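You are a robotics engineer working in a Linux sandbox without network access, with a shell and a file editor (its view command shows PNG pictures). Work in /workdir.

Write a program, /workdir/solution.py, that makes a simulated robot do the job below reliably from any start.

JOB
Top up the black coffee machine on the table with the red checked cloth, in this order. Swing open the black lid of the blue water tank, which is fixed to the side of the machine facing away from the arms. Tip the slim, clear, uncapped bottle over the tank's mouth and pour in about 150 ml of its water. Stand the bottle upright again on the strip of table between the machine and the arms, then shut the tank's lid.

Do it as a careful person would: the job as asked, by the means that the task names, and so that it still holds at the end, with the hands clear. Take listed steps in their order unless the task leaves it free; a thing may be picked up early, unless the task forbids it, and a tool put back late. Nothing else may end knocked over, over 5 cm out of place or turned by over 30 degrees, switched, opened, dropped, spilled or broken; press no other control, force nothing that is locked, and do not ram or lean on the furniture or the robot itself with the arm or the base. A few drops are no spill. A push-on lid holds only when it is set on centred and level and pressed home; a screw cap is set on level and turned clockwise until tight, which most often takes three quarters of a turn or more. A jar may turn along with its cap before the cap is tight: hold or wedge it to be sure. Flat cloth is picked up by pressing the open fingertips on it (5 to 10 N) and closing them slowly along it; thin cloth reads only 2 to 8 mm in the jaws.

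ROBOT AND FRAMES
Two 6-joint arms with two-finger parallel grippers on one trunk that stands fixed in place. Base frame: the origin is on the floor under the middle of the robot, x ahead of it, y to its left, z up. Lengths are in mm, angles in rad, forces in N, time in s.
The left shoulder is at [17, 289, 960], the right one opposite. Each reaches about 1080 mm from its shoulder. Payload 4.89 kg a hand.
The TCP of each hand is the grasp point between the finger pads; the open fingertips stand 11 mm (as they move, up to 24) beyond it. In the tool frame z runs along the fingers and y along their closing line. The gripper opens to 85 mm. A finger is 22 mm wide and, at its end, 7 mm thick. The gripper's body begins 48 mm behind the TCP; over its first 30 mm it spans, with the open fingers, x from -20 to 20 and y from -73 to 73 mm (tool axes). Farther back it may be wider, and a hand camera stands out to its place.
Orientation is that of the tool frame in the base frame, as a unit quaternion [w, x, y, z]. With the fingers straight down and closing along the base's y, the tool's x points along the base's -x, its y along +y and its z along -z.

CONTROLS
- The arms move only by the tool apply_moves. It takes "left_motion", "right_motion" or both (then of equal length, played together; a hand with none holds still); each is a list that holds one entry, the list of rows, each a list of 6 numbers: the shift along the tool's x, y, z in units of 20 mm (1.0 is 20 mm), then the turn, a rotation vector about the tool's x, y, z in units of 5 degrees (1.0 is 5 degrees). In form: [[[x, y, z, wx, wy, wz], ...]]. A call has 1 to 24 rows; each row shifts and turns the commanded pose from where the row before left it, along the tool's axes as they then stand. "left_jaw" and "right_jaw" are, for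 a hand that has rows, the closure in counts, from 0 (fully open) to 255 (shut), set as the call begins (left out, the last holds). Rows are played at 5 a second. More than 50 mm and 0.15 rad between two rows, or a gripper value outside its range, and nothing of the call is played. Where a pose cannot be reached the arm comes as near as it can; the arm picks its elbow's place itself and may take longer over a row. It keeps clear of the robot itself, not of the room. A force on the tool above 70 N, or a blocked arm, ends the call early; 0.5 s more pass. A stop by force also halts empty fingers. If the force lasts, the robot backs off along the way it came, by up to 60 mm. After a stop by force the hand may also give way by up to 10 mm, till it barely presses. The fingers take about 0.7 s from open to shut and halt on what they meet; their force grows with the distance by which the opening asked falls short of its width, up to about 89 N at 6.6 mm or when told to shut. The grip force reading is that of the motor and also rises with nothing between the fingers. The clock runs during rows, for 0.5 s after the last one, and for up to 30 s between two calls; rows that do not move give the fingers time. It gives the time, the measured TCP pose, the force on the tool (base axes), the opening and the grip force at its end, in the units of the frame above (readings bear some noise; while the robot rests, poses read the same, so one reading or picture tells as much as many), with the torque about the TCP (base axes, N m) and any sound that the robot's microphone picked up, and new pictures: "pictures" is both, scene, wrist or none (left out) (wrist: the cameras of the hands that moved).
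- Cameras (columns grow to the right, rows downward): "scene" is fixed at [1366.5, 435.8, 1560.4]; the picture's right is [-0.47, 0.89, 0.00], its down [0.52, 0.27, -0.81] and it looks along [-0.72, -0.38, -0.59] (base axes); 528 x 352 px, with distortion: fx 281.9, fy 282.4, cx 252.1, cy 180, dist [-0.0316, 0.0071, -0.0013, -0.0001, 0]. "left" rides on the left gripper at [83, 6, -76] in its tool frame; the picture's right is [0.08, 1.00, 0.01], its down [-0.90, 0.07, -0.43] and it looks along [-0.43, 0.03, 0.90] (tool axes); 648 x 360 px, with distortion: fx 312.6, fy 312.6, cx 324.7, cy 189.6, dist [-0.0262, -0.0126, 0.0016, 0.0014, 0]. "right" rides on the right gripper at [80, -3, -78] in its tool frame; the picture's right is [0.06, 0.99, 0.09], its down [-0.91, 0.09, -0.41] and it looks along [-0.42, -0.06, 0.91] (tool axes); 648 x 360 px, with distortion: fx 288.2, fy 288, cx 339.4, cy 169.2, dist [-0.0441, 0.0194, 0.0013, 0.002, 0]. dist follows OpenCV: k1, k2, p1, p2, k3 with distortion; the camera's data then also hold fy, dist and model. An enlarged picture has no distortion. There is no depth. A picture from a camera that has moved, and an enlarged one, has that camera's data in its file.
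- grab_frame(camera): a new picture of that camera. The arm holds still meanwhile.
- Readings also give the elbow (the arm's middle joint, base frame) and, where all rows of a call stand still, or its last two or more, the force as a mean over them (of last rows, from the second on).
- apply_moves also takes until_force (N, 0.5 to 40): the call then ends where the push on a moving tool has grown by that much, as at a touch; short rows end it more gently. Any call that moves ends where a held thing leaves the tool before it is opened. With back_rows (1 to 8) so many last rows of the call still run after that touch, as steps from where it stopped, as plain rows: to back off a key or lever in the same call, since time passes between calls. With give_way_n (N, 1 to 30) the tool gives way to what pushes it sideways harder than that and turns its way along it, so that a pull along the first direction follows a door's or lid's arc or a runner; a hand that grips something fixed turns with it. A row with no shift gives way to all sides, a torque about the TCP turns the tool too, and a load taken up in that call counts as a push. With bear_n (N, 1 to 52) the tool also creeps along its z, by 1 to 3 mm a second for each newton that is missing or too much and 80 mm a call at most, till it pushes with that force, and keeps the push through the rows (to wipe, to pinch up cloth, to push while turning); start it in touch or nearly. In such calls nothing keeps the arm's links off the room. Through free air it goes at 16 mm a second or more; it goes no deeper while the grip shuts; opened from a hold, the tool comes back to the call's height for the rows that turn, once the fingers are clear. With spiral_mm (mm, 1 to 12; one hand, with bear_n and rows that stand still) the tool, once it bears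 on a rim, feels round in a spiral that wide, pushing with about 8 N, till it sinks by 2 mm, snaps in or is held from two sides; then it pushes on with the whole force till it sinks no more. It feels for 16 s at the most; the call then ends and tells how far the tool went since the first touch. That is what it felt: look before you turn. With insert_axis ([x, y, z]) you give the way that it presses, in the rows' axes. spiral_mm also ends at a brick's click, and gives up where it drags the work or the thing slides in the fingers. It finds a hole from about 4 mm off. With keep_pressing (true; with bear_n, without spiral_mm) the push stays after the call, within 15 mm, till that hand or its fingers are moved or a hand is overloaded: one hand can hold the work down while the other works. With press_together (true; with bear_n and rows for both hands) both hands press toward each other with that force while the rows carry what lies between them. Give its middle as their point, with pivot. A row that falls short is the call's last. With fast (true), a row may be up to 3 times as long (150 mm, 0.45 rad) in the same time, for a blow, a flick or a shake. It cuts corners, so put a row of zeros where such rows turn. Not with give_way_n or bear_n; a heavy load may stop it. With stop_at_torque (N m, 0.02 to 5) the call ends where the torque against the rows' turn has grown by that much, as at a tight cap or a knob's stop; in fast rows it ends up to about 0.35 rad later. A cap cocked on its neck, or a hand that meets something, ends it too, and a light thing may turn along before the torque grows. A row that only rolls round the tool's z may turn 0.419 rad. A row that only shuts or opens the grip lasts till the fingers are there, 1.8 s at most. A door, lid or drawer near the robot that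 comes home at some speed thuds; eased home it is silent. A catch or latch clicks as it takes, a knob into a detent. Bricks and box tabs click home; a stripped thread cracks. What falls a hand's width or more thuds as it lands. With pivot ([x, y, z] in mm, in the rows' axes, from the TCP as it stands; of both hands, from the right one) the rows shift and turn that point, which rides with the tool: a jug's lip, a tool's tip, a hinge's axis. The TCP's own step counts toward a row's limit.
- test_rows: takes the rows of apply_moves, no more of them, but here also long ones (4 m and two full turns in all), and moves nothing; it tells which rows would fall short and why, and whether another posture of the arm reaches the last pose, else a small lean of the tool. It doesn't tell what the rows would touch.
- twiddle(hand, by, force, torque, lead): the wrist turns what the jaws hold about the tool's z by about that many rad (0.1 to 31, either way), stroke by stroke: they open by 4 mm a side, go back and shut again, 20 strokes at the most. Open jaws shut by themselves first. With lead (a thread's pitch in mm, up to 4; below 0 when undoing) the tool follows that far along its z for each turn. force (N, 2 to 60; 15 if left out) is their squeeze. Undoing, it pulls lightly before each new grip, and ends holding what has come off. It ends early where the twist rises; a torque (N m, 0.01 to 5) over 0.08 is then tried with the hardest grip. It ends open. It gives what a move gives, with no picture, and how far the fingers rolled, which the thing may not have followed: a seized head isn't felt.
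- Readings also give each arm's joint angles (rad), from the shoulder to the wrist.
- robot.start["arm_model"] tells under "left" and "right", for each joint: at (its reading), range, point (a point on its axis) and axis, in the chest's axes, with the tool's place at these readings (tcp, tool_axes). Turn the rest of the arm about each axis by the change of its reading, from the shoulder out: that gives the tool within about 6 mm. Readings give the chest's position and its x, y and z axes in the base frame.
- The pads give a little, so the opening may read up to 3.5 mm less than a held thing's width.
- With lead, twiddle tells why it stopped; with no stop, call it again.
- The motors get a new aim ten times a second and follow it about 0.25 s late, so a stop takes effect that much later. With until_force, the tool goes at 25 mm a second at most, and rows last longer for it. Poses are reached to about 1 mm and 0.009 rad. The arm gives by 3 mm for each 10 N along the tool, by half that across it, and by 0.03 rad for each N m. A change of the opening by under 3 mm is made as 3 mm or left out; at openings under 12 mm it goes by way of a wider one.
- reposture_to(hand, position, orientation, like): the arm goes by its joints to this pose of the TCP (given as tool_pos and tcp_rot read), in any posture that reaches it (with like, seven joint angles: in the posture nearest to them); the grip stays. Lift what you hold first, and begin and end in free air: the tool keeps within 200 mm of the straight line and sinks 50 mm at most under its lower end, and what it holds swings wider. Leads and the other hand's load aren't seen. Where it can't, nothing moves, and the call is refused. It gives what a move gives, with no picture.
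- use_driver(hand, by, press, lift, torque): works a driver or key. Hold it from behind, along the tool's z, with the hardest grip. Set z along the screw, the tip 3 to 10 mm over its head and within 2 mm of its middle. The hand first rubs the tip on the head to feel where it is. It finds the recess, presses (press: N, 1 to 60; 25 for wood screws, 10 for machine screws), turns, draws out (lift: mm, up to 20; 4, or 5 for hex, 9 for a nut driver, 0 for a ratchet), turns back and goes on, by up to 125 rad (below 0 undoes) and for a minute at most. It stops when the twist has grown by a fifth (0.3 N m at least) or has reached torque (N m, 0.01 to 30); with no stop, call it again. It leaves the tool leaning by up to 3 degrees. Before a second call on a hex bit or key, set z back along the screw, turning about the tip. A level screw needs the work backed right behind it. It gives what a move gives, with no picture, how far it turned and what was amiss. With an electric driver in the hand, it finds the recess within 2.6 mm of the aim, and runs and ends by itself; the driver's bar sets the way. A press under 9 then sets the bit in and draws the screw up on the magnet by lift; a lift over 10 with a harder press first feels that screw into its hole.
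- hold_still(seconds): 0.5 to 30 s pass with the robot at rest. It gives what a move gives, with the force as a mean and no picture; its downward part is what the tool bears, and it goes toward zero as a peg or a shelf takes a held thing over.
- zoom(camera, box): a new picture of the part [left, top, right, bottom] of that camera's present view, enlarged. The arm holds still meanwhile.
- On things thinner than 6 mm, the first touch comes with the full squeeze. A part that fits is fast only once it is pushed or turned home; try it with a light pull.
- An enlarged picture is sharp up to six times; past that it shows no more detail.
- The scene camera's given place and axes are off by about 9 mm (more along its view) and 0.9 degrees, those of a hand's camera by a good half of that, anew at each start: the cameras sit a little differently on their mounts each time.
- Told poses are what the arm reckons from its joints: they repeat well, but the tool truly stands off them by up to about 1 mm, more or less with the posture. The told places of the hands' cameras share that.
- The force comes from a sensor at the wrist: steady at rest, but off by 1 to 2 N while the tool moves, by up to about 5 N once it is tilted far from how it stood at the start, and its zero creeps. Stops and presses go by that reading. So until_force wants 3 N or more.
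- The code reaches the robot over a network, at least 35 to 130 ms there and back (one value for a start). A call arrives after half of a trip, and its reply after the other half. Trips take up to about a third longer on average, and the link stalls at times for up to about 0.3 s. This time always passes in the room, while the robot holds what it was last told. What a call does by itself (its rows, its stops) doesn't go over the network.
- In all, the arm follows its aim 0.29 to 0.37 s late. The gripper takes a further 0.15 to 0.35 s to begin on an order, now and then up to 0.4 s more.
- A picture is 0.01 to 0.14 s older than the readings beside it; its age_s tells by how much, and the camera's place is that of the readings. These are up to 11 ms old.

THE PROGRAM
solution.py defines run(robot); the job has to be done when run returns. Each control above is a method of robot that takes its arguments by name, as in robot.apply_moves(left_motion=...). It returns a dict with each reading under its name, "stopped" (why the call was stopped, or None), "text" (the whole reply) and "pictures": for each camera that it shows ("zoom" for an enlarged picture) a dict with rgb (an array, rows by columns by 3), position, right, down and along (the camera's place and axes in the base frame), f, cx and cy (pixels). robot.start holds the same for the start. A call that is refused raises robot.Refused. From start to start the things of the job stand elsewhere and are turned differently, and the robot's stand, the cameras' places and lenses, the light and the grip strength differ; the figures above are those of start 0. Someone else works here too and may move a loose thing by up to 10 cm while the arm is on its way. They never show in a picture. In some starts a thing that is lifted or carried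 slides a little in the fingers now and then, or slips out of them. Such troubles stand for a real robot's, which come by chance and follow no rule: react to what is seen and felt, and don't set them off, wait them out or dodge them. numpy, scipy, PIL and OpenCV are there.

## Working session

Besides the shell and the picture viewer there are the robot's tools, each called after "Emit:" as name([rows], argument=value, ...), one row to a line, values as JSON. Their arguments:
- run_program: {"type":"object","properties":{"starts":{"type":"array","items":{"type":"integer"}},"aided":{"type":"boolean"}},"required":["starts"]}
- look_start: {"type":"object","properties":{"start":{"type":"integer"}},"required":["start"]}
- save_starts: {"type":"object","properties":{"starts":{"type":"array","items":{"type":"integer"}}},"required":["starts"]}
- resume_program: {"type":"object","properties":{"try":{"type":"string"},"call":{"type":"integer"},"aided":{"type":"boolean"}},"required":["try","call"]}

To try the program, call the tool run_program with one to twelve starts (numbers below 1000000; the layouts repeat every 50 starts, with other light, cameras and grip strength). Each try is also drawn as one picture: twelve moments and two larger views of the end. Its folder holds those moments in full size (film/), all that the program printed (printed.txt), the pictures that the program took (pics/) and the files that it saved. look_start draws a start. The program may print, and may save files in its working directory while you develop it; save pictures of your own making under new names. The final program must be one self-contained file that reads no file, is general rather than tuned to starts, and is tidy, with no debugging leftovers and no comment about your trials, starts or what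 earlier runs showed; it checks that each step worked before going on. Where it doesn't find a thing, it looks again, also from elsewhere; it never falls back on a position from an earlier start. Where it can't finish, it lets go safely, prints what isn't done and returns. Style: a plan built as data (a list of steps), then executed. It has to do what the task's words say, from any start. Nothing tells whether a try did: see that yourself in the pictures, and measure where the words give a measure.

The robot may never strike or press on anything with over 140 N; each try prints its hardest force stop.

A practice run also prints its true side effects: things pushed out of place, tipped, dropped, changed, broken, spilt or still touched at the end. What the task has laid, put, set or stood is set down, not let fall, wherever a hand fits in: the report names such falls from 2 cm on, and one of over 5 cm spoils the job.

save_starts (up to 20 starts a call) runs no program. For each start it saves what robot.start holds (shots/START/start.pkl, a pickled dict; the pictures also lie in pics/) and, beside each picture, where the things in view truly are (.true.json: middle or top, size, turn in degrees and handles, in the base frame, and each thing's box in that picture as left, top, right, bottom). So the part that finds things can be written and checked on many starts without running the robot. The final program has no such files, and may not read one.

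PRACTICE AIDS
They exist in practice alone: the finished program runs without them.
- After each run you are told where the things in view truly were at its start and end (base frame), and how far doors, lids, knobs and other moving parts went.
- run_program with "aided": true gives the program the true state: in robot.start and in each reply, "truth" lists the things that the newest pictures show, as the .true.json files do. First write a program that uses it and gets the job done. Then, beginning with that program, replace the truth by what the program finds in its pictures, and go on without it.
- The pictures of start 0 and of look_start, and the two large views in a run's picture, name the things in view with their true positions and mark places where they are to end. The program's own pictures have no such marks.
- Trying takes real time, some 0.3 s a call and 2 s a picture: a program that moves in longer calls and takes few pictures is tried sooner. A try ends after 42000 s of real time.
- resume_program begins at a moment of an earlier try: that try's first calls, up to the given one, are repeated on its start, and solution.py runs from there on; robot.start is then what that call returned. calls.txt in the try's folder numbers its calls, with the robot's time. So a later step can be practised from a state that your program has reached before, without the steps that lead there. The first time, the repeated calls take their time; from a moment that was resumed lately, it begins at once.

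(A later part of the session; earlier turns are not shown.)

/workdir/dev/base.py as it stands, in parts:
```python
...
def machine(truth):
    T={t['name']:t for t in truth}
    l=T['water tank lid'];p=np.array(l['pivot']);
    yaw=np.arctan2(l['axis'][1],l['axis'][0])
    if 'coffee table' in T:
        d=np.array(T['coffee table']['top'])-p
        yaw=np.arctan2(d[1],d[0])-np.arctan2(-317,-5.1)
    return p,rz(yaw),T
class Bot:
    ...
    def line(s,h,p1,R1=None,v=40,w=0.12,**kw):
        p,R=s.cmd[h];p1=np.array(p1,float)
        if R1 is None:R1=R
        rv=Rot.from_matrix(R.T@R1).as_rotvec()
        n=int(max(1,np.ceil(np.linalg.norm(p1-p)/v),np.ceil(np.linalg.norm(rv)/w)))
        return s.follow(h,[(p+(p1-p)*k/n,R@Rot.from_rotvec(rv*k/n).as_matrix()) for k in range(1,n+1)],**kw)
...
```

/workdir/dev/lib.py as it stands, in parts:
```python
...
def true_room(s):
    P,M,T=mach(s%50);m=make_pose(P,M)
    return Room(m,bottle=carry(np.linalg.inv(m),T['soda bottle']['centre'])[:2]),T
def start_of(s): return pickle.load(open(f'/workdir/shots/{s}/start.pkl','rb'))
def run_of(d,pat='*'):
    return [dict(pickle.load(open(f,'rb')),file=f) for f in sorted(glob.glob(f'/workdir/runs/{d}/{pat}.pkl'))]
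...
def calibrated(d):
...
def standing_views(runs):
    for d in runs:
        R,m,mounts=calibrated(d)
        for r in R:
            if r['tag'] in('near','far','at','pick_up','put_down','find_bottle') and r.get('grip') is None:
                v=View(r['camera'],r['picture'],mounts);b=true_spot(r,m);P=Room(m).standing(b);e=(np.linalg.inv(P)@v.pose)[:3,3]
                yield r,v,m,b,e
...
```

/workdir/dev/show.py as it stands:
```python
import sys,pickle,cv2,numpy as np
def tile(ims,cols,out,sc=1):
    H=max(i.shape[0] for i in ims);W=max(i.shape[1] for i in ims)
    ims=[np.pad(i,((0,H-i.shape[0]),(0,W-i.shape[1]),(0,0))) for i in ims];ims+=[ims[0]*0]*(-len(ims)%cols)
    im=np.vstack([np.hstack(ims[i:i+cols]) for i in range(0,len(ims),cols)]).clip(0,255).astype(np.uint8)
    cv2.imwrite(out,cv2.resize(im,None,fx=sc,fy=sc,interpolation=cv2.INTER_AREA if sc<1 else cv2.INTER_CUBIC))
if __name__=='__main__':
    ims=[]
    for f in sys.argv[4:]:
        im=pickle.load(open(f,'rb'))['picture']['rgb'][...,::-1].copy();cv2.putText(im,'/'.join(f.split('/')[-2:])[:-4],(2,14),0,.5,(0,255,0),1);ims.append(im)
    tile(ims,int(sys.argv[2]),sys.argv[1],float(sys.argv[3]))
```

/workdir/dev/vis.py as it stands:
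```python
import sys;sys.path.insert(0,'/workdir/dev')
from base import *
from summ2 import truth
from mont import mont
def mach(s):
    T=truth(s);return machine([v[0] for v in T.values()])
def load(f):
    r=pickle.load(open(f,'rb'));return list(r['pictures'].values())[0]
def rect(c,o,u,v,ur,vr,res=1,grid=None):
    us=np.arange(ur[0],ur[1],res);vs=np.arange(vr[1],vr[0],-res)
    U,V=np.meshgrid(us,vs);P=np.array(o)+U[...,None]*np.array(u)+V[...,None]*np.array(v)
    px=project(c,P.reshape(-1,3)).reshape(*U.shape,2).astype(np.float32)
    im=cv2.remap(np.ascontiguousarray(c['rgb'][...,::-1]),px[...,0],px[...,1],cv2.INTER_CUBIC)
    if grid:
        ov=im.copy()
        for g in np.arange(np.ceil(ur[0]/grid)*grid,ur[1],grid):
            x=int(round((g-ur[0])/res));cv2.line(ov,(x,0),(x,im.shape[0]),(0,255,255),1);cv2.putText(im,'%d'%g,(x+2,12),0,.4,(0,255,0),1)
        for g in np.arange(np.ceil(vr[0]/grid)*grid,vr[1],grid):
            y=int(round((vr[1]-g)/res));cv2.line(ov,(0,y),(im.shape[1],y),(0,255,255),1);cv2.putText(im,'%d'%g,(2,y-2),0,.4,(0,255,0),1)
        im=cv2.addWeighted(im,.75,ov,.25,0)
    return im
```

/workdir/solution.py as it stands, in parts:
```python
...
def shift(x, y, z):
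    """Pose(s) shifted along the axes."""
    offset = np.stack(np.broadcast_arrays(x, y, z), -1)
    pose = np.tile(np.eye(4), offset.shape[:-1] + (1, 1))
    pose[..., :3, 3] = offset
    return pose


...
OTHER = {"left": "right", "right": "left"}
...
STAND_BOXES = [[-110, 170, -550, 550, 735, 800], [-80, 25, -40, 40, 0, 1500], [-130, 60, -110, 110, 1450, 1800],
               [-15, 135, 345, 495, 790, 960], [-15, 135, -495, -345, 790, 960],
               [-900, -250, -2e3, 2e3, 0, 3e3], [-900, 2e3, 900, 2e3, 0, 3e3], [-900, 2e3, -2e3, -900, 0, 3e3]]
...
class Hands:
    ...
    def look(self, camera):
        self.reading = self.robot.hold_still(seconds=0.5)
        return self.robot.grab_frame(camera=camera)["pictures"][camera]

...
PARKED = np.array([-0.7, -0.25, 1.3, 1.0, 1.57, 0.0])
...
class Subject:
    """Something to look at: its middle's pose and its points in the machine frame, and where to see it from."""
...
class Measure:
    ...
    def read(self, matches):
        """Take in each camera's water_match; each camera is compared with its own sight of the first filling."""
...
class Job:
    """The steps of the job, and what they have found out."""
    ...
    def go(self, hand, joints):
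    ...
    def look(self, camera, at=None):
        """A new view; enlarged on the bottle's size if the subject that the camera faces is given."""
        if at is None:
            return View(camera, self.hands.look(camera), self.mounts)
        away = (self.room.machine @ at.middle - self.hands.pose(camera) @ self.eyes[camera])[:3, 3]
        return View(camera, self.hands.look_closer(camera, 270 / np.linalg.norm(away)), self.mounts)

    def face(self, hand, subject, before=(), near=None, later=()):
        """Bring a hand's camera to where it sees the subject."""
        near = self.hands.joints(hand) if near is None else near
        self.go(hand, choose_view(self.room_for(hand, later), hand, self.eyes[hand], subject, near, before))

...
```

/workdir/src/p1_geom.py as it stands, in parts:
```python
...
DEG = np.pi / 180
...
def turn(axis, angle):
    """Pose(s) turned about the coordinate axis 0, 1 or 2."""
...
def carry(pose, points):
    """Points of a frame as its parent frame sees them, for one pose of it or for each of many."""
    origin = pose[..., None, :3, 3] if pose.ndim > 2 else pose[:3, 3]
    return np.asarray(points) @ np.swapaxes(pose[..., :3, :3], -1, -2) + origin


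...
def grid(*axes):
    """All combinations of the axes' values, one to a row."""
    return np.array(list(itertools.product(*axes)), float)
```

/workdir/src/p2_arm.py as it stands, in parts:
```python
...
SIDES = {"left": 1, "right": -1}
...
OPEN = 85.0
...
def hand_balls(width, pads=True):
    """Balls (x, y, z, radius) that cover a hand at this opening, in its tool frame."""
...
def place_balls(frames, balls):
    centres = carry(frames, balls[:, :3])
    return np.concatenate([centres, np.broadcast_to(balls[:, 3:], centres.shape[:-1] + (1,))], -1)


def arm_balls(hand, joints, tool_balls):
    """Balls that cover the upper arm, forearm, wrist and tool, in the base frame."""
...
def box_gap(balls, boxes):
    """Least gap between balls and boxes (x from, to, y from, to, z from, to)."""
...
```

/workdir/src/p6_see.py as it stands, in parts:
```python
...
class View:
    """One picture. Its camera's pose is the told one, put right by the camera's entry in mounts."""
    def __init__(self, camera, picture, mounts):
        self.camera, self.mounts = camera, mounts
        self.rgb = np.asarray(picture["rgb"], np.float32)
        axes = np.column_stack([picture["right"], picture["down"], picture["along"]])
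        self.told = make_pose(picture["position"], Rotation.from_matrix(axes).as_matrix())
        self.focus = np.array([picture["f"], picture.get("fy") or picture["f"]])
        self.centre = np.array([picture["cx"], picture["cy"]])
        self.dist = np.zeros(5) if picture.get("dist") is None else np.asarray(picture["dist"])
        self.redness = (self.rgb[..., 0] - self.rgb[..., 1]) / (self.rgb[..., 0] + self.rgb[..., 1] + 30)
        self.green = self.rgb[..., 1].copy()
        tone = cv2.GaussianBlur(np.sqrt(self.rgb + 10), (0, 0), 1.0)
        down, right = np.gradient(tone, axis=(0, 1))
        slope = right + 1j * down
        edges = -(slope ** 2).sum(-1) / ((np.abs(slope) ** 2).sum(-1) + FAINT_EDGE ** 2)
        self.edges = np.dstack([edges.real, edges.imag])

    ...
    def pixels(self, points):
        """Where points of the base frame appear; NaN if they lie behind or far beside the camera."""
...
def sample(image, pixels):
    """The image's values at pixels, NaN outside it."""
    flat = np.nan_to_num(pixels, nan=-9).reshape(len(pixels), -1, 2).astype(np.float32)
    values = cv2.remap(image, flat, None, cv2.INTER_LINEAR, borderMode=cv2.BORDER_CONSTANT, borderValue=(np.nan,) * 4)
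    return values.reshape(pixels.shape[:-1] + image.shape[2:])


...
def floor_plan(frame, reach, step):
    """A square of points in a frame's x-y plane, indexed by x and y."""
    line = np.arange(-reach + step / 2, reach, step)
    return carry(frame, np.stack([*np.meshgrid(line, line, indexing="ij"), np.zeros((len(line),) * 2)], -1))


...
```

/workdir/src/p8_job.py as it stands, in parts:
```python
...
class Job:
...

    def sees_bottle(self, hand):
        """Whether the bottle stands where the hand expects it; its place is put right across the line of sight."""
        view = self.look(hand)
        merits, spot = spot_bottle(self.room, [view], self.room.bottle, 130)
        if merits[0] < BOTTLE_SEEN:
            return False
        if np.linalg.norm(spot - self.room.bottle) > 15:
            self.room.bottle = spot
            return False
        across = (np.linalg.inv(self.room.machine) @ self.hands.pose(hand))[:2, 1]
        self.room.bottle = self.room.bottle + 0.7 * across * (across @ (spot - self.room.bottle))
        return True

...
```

View /workdir/pics/a.png

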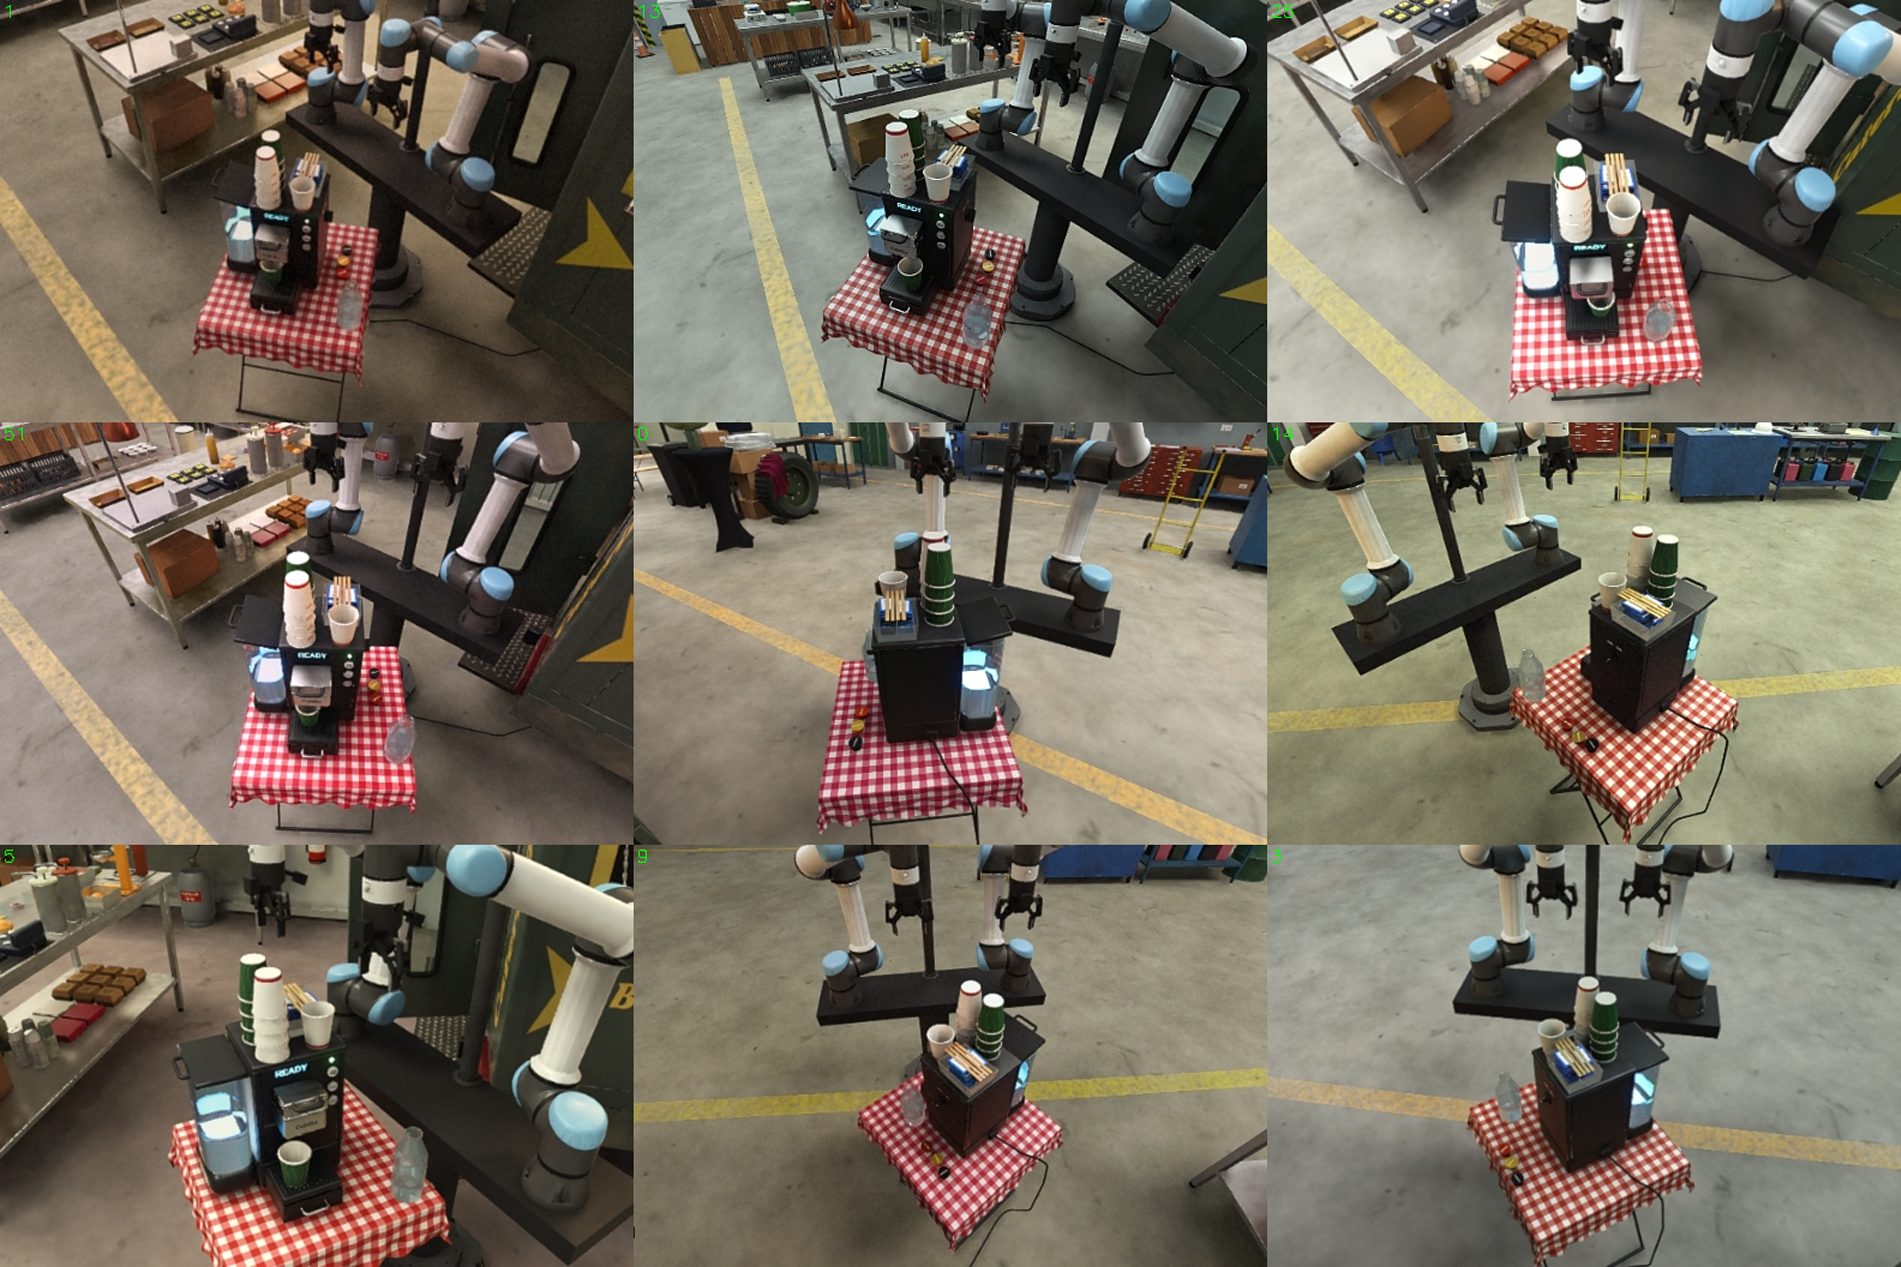

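```bash
cd /workdir/dev && export OMP_NUM_THREADS=1 OPENBLAS_NUM_THREADS=1 && python3 -c "
from lib import *
for d,k in (('017_start101',4),('017_start125',5)):
    R,m,mo=calibrated(d);r=R[k];q=np.delete(r['reading']['left_joint angles'],2);print(d,r['file'],r['reading']['t'],q)
    u,f,w,t=arm_balls('left',q,hand_balls(OPEN))
    for n,b in(('upper',u[[3,8,9,11]]),('fore',f[[0,2,5]]),('wrist',w[[0,5]])):print(n,np.c_[b[:,:3],carry(np.linalg.inv(m),b[:,:3])].round())
ims=[]
for s in (1,13,25,0,14,5,9,3,4,6,7,19):
    room,T=true_room(s);mo={c:np.zeros(6) for c in ('scene','left','right')};F=room.machine.copy();F[2,3]=0
    v=View('scene',start_of(s)['pictures']['scene'],mo);im=np.nan_to_num(sample(v.rgb,v.pixels(floor_plan(F,1800,8)))).transpose(1,0,2)[::-1,:,::-1].copy()
    for g in range(-1500,1501,500):
        x=int(225+g/8);cv2.line(im,(x,0),(x,450),(255,255,0) if g else (0,255,0),1);cv2.line(im,(0,x),(450,x),(255,255,0) if g else (0,255,0),1)
    p=carry(np.linalg.inv(F),[[0,550,0],[0,-550,0]])[:,:2]/[8,-8]+225;cv2.line(im,*[tuple(x) for x in p.astype(int).tolist()],(255,0,255),2)
    cv2.putText(im,str(s),(2,14),0,.5,(0,255,0),1);ims.append(im)
tile(ims,4,'/workdir/pics/a.png',1)
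"
```

```text
017_start101 /workdir/runs/017_start101/004_look_around_scene.pkl 24.3 [-1.54 -0.38  2.19  0.82  0.8   0.73]
upper [[ 197.  390. 1025.  255. -606.  -50.]
 [ 195.  285. 1290.  323. -525.  215.]
 [ 206.  259. 1355.  330. -497.  280.]
 [  66.  262. 1355.  437. -587.  280.]]
fore [[  65.  330. 1338.  396. -641.  263.]
 [  67.  434. 1313.  329. -721.  238.]
 [  71.  590. 1275.  229. -840.  200.]]
wrist [[  55.  643. 1262.  208. -892.  187.]
 [ 201.  695. 1179.   62. -841.  104.]]
017_start125 /workdir/runs/017_start125/005_look_around_scene.pkl 45.5 [ 0.91 -0.28  2.19  2.2   2.07 -0.3 ]
upper [[ -61.  351. 1027.  253. -777.  -39.]
 [-109.  413. 1301.  248. -856.  235.]
 [-131.  421. 1368.  259. -876.  302.]
 [ -20.  507. 1368.  119. -867.  302.]]
fore [[  23.  457. 1345.  121. -801.  279.]
 [  84.  377. 1310.  127. -700.  243.]
 [ 177.  258. 1257.  136. -549.  190.]]
wrist [[ 223.  228. 1239.  122. -497.  172.]
 [ 167.   63. 1268.  272. -410.  201.]]
```

View /workdir/pics/a.png

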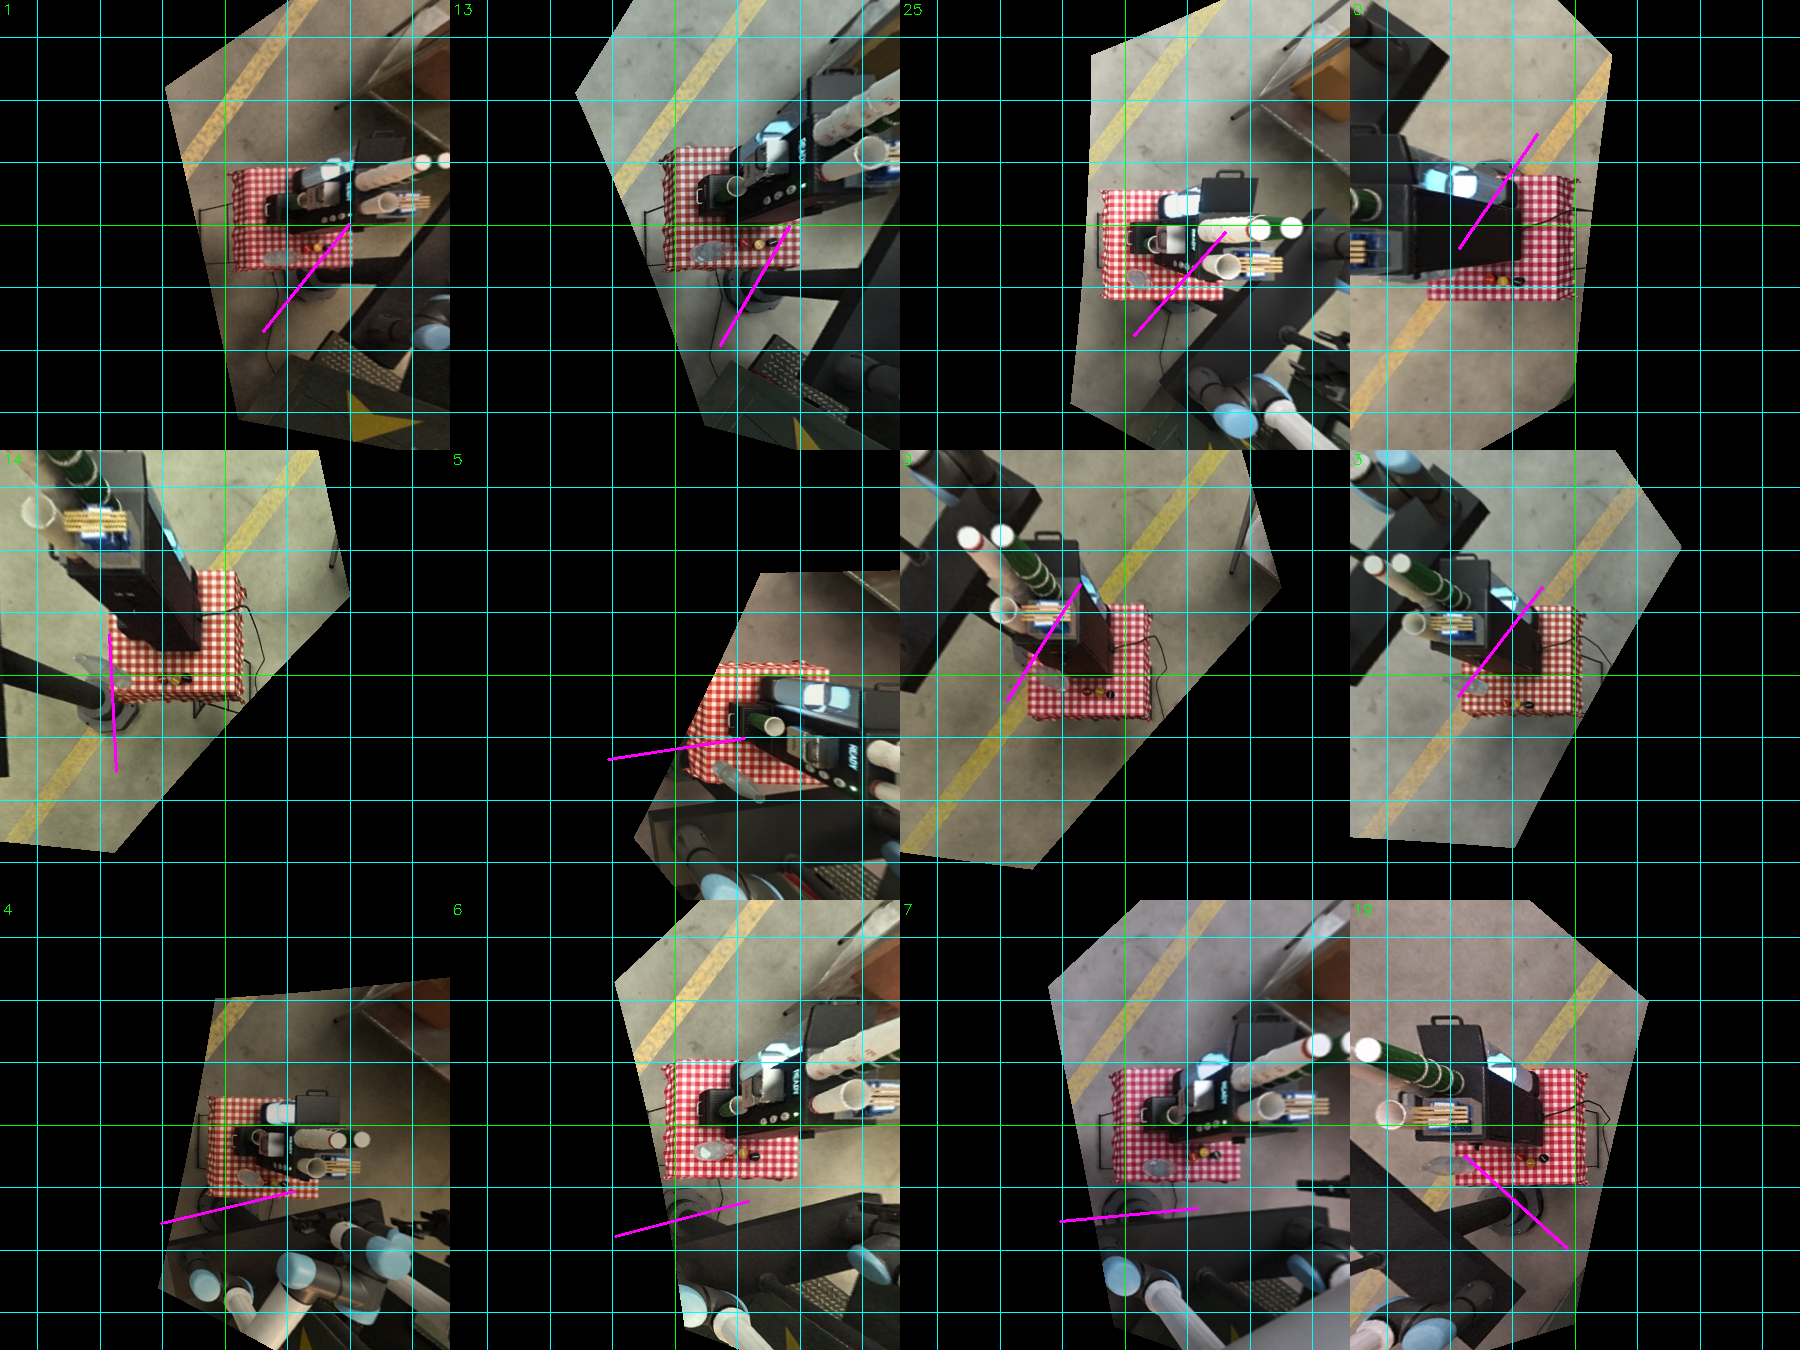

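```bash
cd /workdir/dev && export OMP_NUM_THREADS=1 OPENBLAS_NUM_THREADS=1 && cat > t_van.py <<'E'
from lib import *
import os
A=float(sys.argv[1])*DEG;HALL=turn(2,A)
print(carry(np.linalg.inv(HALL),[[230,-935,0],[870,860,0]]))
BOX=eval(sys.argv[2]);target=carry(HALL,eval(sys.argv[3]))
if not os.path.exists('/tmp/allviews.pk'):
    L=[]
    for d in sorted(glob.glob('../runs/01[67]*')):
        R,m,mo=calibrated(d[8:])
        L+=[(r['file'],r['camera'],r['picture'],m,mo) for r in R if r['tag'] in('look_around','survey','find_bottle','sees_bottle','gauge','pour')]
    pickle.dump(L,open('/tmp/allviews.pk','wb'))
ims=[];seen=[]
for f,c,p,m,mo in pickle.load(open('/tmp/allviews.pk','rb')):
    t=carry(m,target)-p['position'];z=t@p['along']
    if z<=0 or abs(t@p['right']/z*p['f'])>p['rgb'].shape[1]*.45 or abs(t@p['down']/z*p['f'])>165:continue
    e=carry(np.linalg.inv(m),p['position'])
    if any(np.linalg.norm(e-x)<int(sys.argv[4]) for x in seen):continue
    seen.append(e);v=View(c,p,mo);im=(255*(v.rgb[...,::-1]/255)**.65).copy()
    for b in BOX:
        C=grid(b[0:2],b[2:4],b[4:6])
        for i,j in itertools.combinations(range(8),2):
            if (C[i]!=C[j]).sum()==1:
                q=v.pixels(carry(m@HALL,np.linspace(C[i],C[j],60)));q=q[np.isfinite(q).all(1)]
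                if len(q)>1:cv2.polylines(im,[q.round().astype(np.int32)],False,(255,0,255),1)
    cv2.putText(im,f[14:-4],(2,14),0,.5,(0,255,0),1);ims.append(im)
print(len(ims));tile(ims[:9],3,'/workdir/pics/a.png',.95)
E
python3 t_van.py 53 "[[-4000,-608,-2700,-746,-600,1500],[1190,3000,-900,-160,-1070,-170]]" "[-608,-746,0]" 200
```

```text
[[-608.31 -746.38    0.  ]
 [1210.41 -177.25    0.  ]]
8
```

View /workdir/pics/a.png

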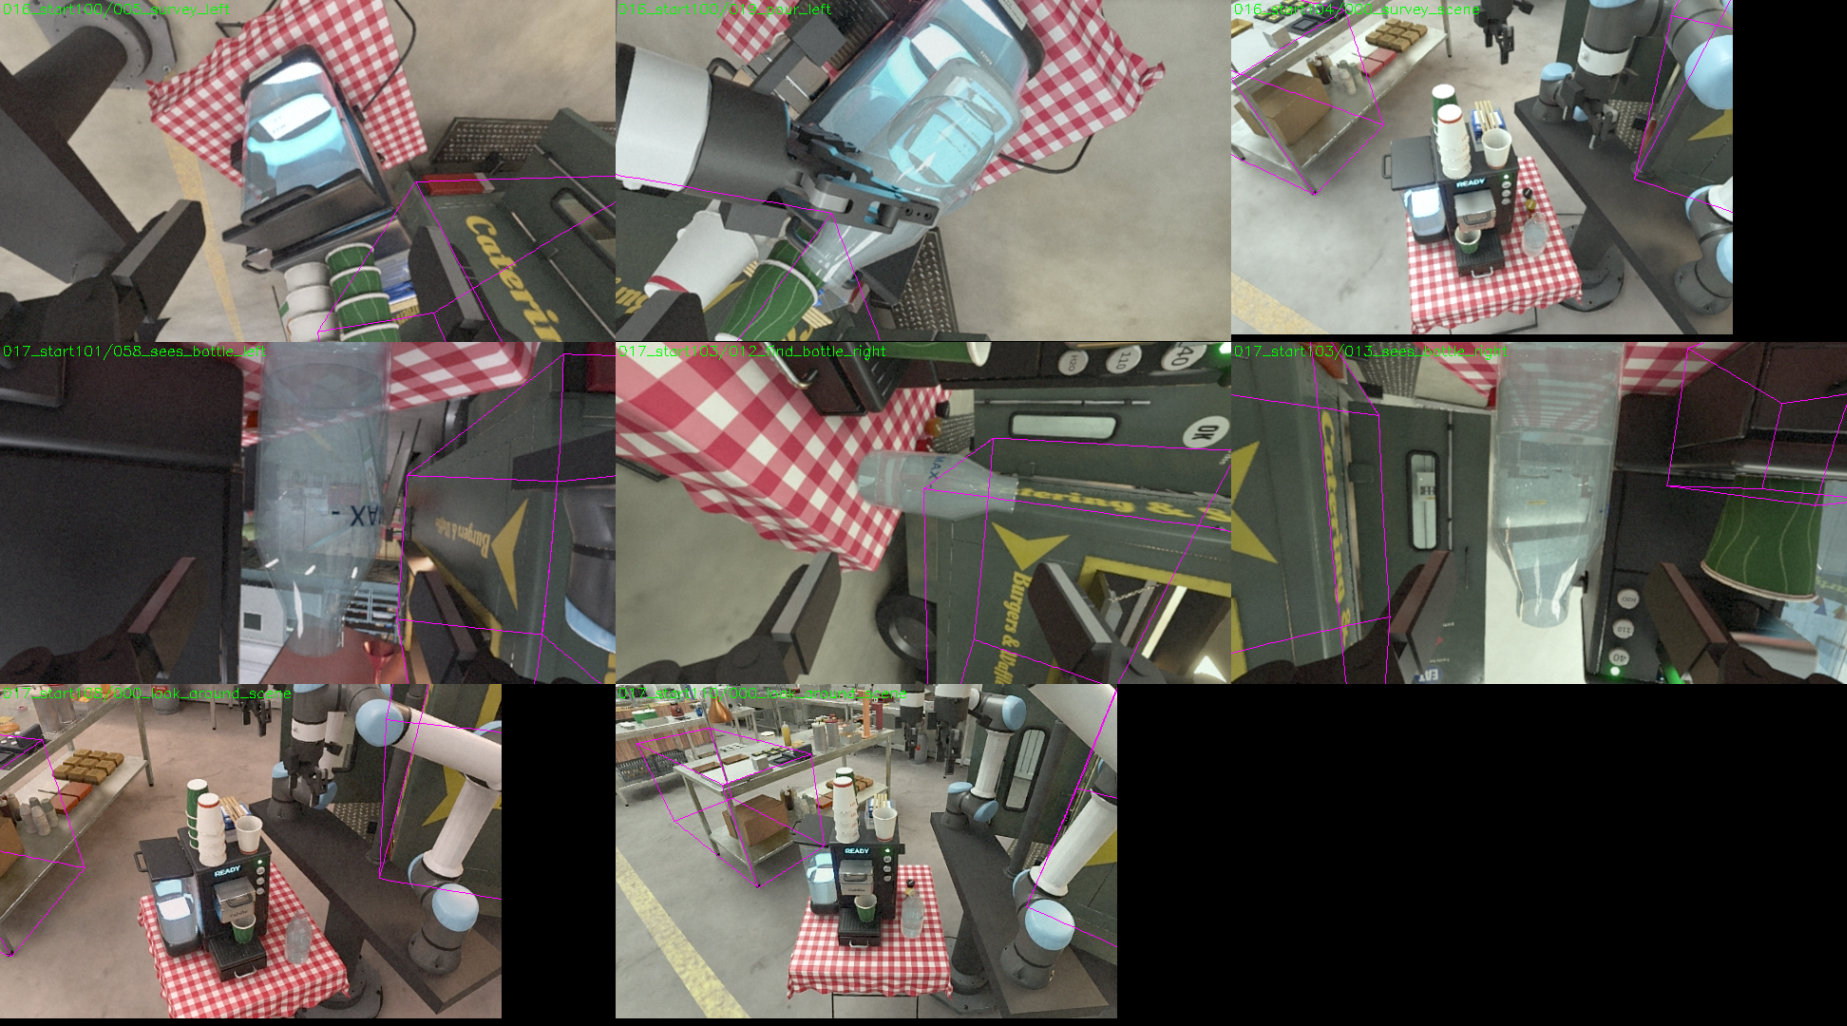

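```bash
cd /workdir/dev && export OMP_NUM_THREADS=1 OPENBLAS_NUM_THREADS=1 && python3 t_van.py 53 "[[-4000,-600,-2700,-740,-600,1500],[-3000,-850,-740,-440,200,250]]" "[-1200,-650,300]" 100
```

```text
[[-608.31 -746.38    0.  ]
 [1210.41 -177.25    0.  ]]
5
```

View /workdir/pics/a.png

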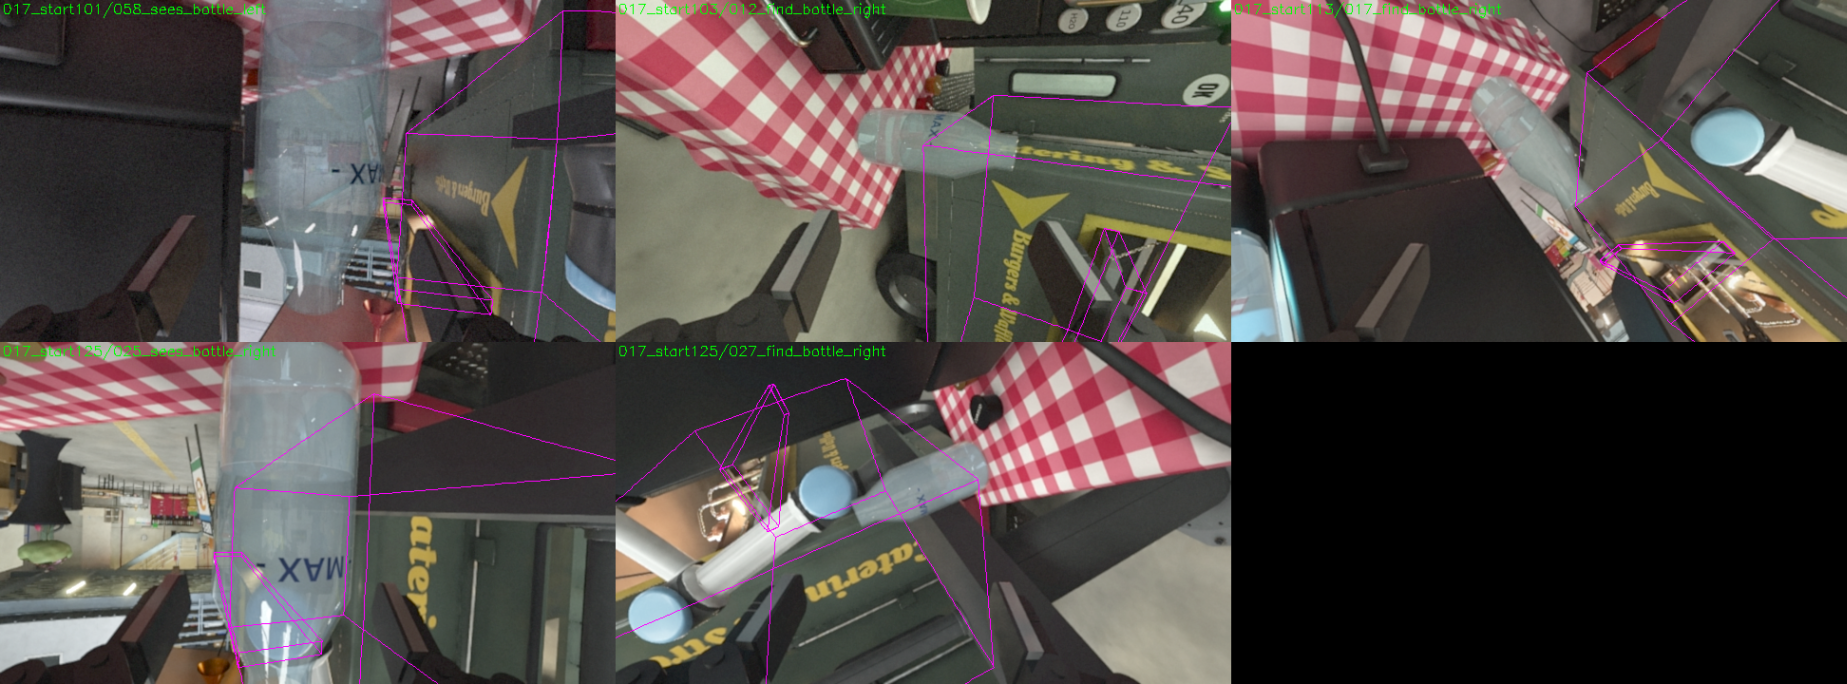

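```bash
cd /workdir && grep -n "7[4-9]\.[0-9] s" runs/017_start114/calls.txt; cat src/p*.py - > solution.py <<'E'
import pickle
def run(robot):
    j=Job(robot);m,mo=pickle.loads(CAL);j.room.machine=m;j.mounts.update(mo);HALL=turn(2,53*DEG)
    j.room.clutter=None;n=0
    STAND_BOXES.append([-900,3000,-3000,-600,0,1000])
    mid=HALL@shift(-900,-560,200)@turn(0,-np.pi/2)
    sub=Subject(mid,carry(mid,grid([-100,100],[-100,100],[0])),(0,75*DEG),(650,1100))
    for hand in ('right','left'):
        j.go(OTHER[hand],PARKED);views=[]
        for k in range(3):
            try:j.face(hand,sub,views)
            except Failed as e:print(e);continue
            p=j.hands.look(hand);views.append(View(hand,p,j.mounts));pickle.dump(dict(camera=hand,picture=p),open(f'{n}.pkl','wb'));n+=1
E
python3 -c "print('CAL=',open('runs/017_start114/cal.pk','rb').read())" >> solution.py
```

```text
54:54 75.3 s apply_moves
55:55 76.4 s hold_still
56:56 76.4 s grab_frame
122:122 174.2 s test_rows
123:123 177.8 s apply_moves
124:124 178.8 s hold_still
125:125 178.8 s grab_frame
126:126 179.1 s test_rows
201:201 275.5 s apply_moves
202:202 276.5 s hold_still
203:203 276.6 s grab_frame
204:204 277.6 s hold_still
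205:205 277.7 s zoom
206:206 277.7 s test_rows
207:207 279.3 s apply_moves
274:274 377.0 s apply_moves
275:275 377.0 s test_rows
```

Emit:
resume_program(try="runs/017_start114", call=56)

```text
start 114: the program ran to its end; ended at 123 s after 32 calls; force stops 0; side effects: none; picture: runs/018_start114/film.png
truly, at the start (base frame, mm): water tank lid middle [941.0, 234.0, 1070.0], turned to 6.4 degrees (shut 0.0, open 80.0); soda bottle middle [676.0, -158.0, 821.0], turned 165.0 degrees; coffee machine water tank middle [941.0, 229.0, 926.0], turned -93.0 degrees; coffee table top [884.0, -139.0, 723.0], turned 177.0 degrees
truly, at the end (base frame, mm): water tank lid middle [941.0, 234.0, 1070.0], turned to 6.4 degrees (shut 0.0, open 80.0); soda bottle middle [676.0, -158.0, 821.0], turned 165.0 degrees; coffee machine water tank middle [941.0, 229.0, 926.0], turned -93.0 degrees; coffee table top [884.0, -139.0, 723.0], turned 177.0 degrees; paper cup middle [863.0, 118.0, 1238.0], turned 140.0 degrees; paper cup middle [863.0, 118.0, 1203.0], turned 140.0 degrees; paper cup middle [863.0, 118.0, 1169.0], turned 140.0 degrees; paper cup middle [940.0, 119.0, 1238.0], turned 140.0 degrees
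truly, parts that move: water tank lid turns from 0 (shut) to 80 (open) degrees: 6.4 at the start, 6.4 to 6.4 on the way, 6.4 at the end; capsule flap turns from 0 (shut) to 85 (open) degrees: -0 at the start, -0 to -0 on the way, -0 at the end; small coffee button slides from 0 (shut) to 4 (open) mm: -0 at the start, -0 to -0 on the way, -0 at the end; large coffee button slides from 0 (shut) to 4 (open) mm: -0 at the start, -0 to -0 on the way, -0 at the end; hot water button slides from 0 (shut) to 4 (open) mm: -0 at the start, -0 to -0 on the way, -0 at the end; coffee machine power switch turns from 0 (shut) to 90 (open) degrees: 90 at the start, 90 to 90 on the way, 90 at the end; used capsule drawer slides from 0 (shut) to 100 (open) mm: 0 at the start, 0 to 0 on the way, 0 at the end
```

```bash
cd /workdir/dev && cat > t_van2.py <<'E'
from lib import *
HALL=turn(2,53*DEG);BOX=eval(sys.argv[1]);m,mo=pickle.load(open('../runs/017_start114/cal.pk','rb'));ims=[]
for r in run_of('018_start114'):
    v=View(r['camera'],r['picture'],mo);im=(255*(v.rgb[...,::-1]/255)**.65).copy();print((np.linalg.inv(m@HALL)@v.pose)[:3,3])
    for b in BOX:
        C=grid(b[0:2],b[2:4],b[4:6])
        for i,j in itertools.combinations(range(8),2):
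            if (C[i]!=C[j]).sum()==1:
                q=v.pixels(carry(m@HALL,np.linspace(C[i],C[j],60)));q=q[np.isfinite(q).all(1)]
                if len(q)>1:cv2.polylines(im,[q.round().astype(np.int32)],False,(255,0,255),1)
    ims.append(im)
tile(ims,3,'/workdir/pics/a.png',1)
E
python3 t_van2.py "[[-4000,-600,-2700,-740,-600,1500]]"
```

```text
[-929.87 -107.38  664.06]
[-779.6    44.29  523.28]
[-1155.      13.82   420.23]
[-426.61  411.71  458.86]
[-234.21  178.78  197.85]
[-228.31  183.67  502.07]
```

View /workdir/pics/a.png

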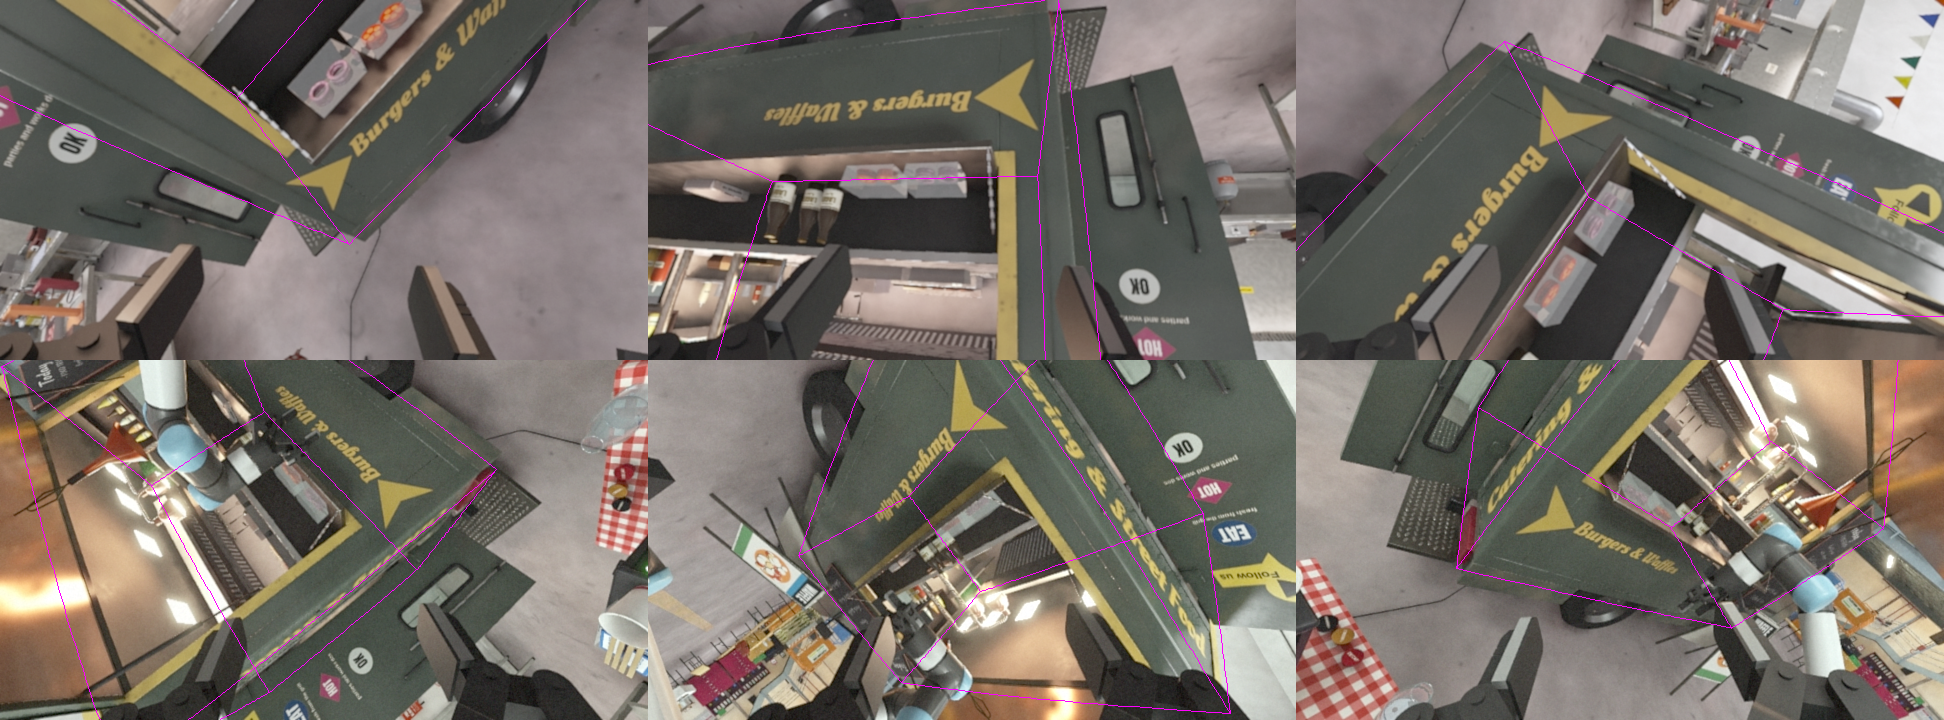

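```bash
cd /workdir/dev && python3 -c "
from lib import *
HALL=turn(2,53*DEG);m,mo=pickle.load(open('../runs/017_start114/cal.pk','rb'))
V=[View(r['camera'],r['picture'],mo) for r in run_of('018_start114')]
for n,o in dict(ledge={0:(313,163),1:(342,147),2:(332,141)},lamp={3:(128,85),5:(512,162)},door={0:(247,266),1:(524,67),2:(311,36),3:(535,210),5:(45,98)},hinge={3:(402,192),4:(477,100)},star={0:(288,184),1:(388,129),2:(316,116),4:(358,66),5:(263,127)},frame={3:(360,168),4:(359,98),5:(291,118)},s={1:(118,115),4:(225,163),5:(385,195)}).items():
    r=optimize.least_squares(lambda p:np.nan_to_num(np.ravel([V[k].pixels(carry(m@HALL,p))-q for k,q in o.items()]),nan=999),[-800,-750,100]);print(n,r.x,np.abs(r.fun).max().round(1))
for s in range(30):
    room,T=true_room(s);B=np.linalg.inv(room.machine@HALL);st=start_of(s)
    g=[]
    for h in SIDES:
      for q in (np.delete(st[h+'_joint angles'],2),PARKED):
        b=np.concatenate(arm_balls(h,q,hand_balls(OPEN)))[5:];g.append(box_gap(place_balls(B,b),[[-4000,-595,-2700,-735,-1100,1500],[-4000,-800,-750,-600,100,350]]))
    if min(g)<200:print(s,np.round(g))
"
```

```text
ledge [-858.2  -563.07  196.64] 3.4
lamp [-1557.55  -341.8    699.7 ] 4.1
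door [  -63.27 -1042.83  -477.43] 9.8
hinge [-443.85 -485.06  263.78] 46.0
star [-724.39 -729.5    40.12] 2.4
frame [-803.46 -744.67  128.47] 2.5
s [-1822.03  -718.23   -71.89] 13.6
1 [163. 165. 724. 823.]
6 [196. 237. 147. 222.]
7 [277. 317. 137. 192.]
11 [261. 325. 143. 199.]
12 [296. 356. 127. 190.]
13 [ 94.  33. 704. 749.]
15 [311. 382. 171. 226.]
16 [345. 400. 110. 175.]
17 [278. 299. 103. 205.]
18 [292. 353. 174. 232.]
19 [823. 772. 111.  88.]
21 [220. 284. 189. 265.]
25 [ 51. 110. 721. 674.]
29 [283. 340. 126. 199.]
```

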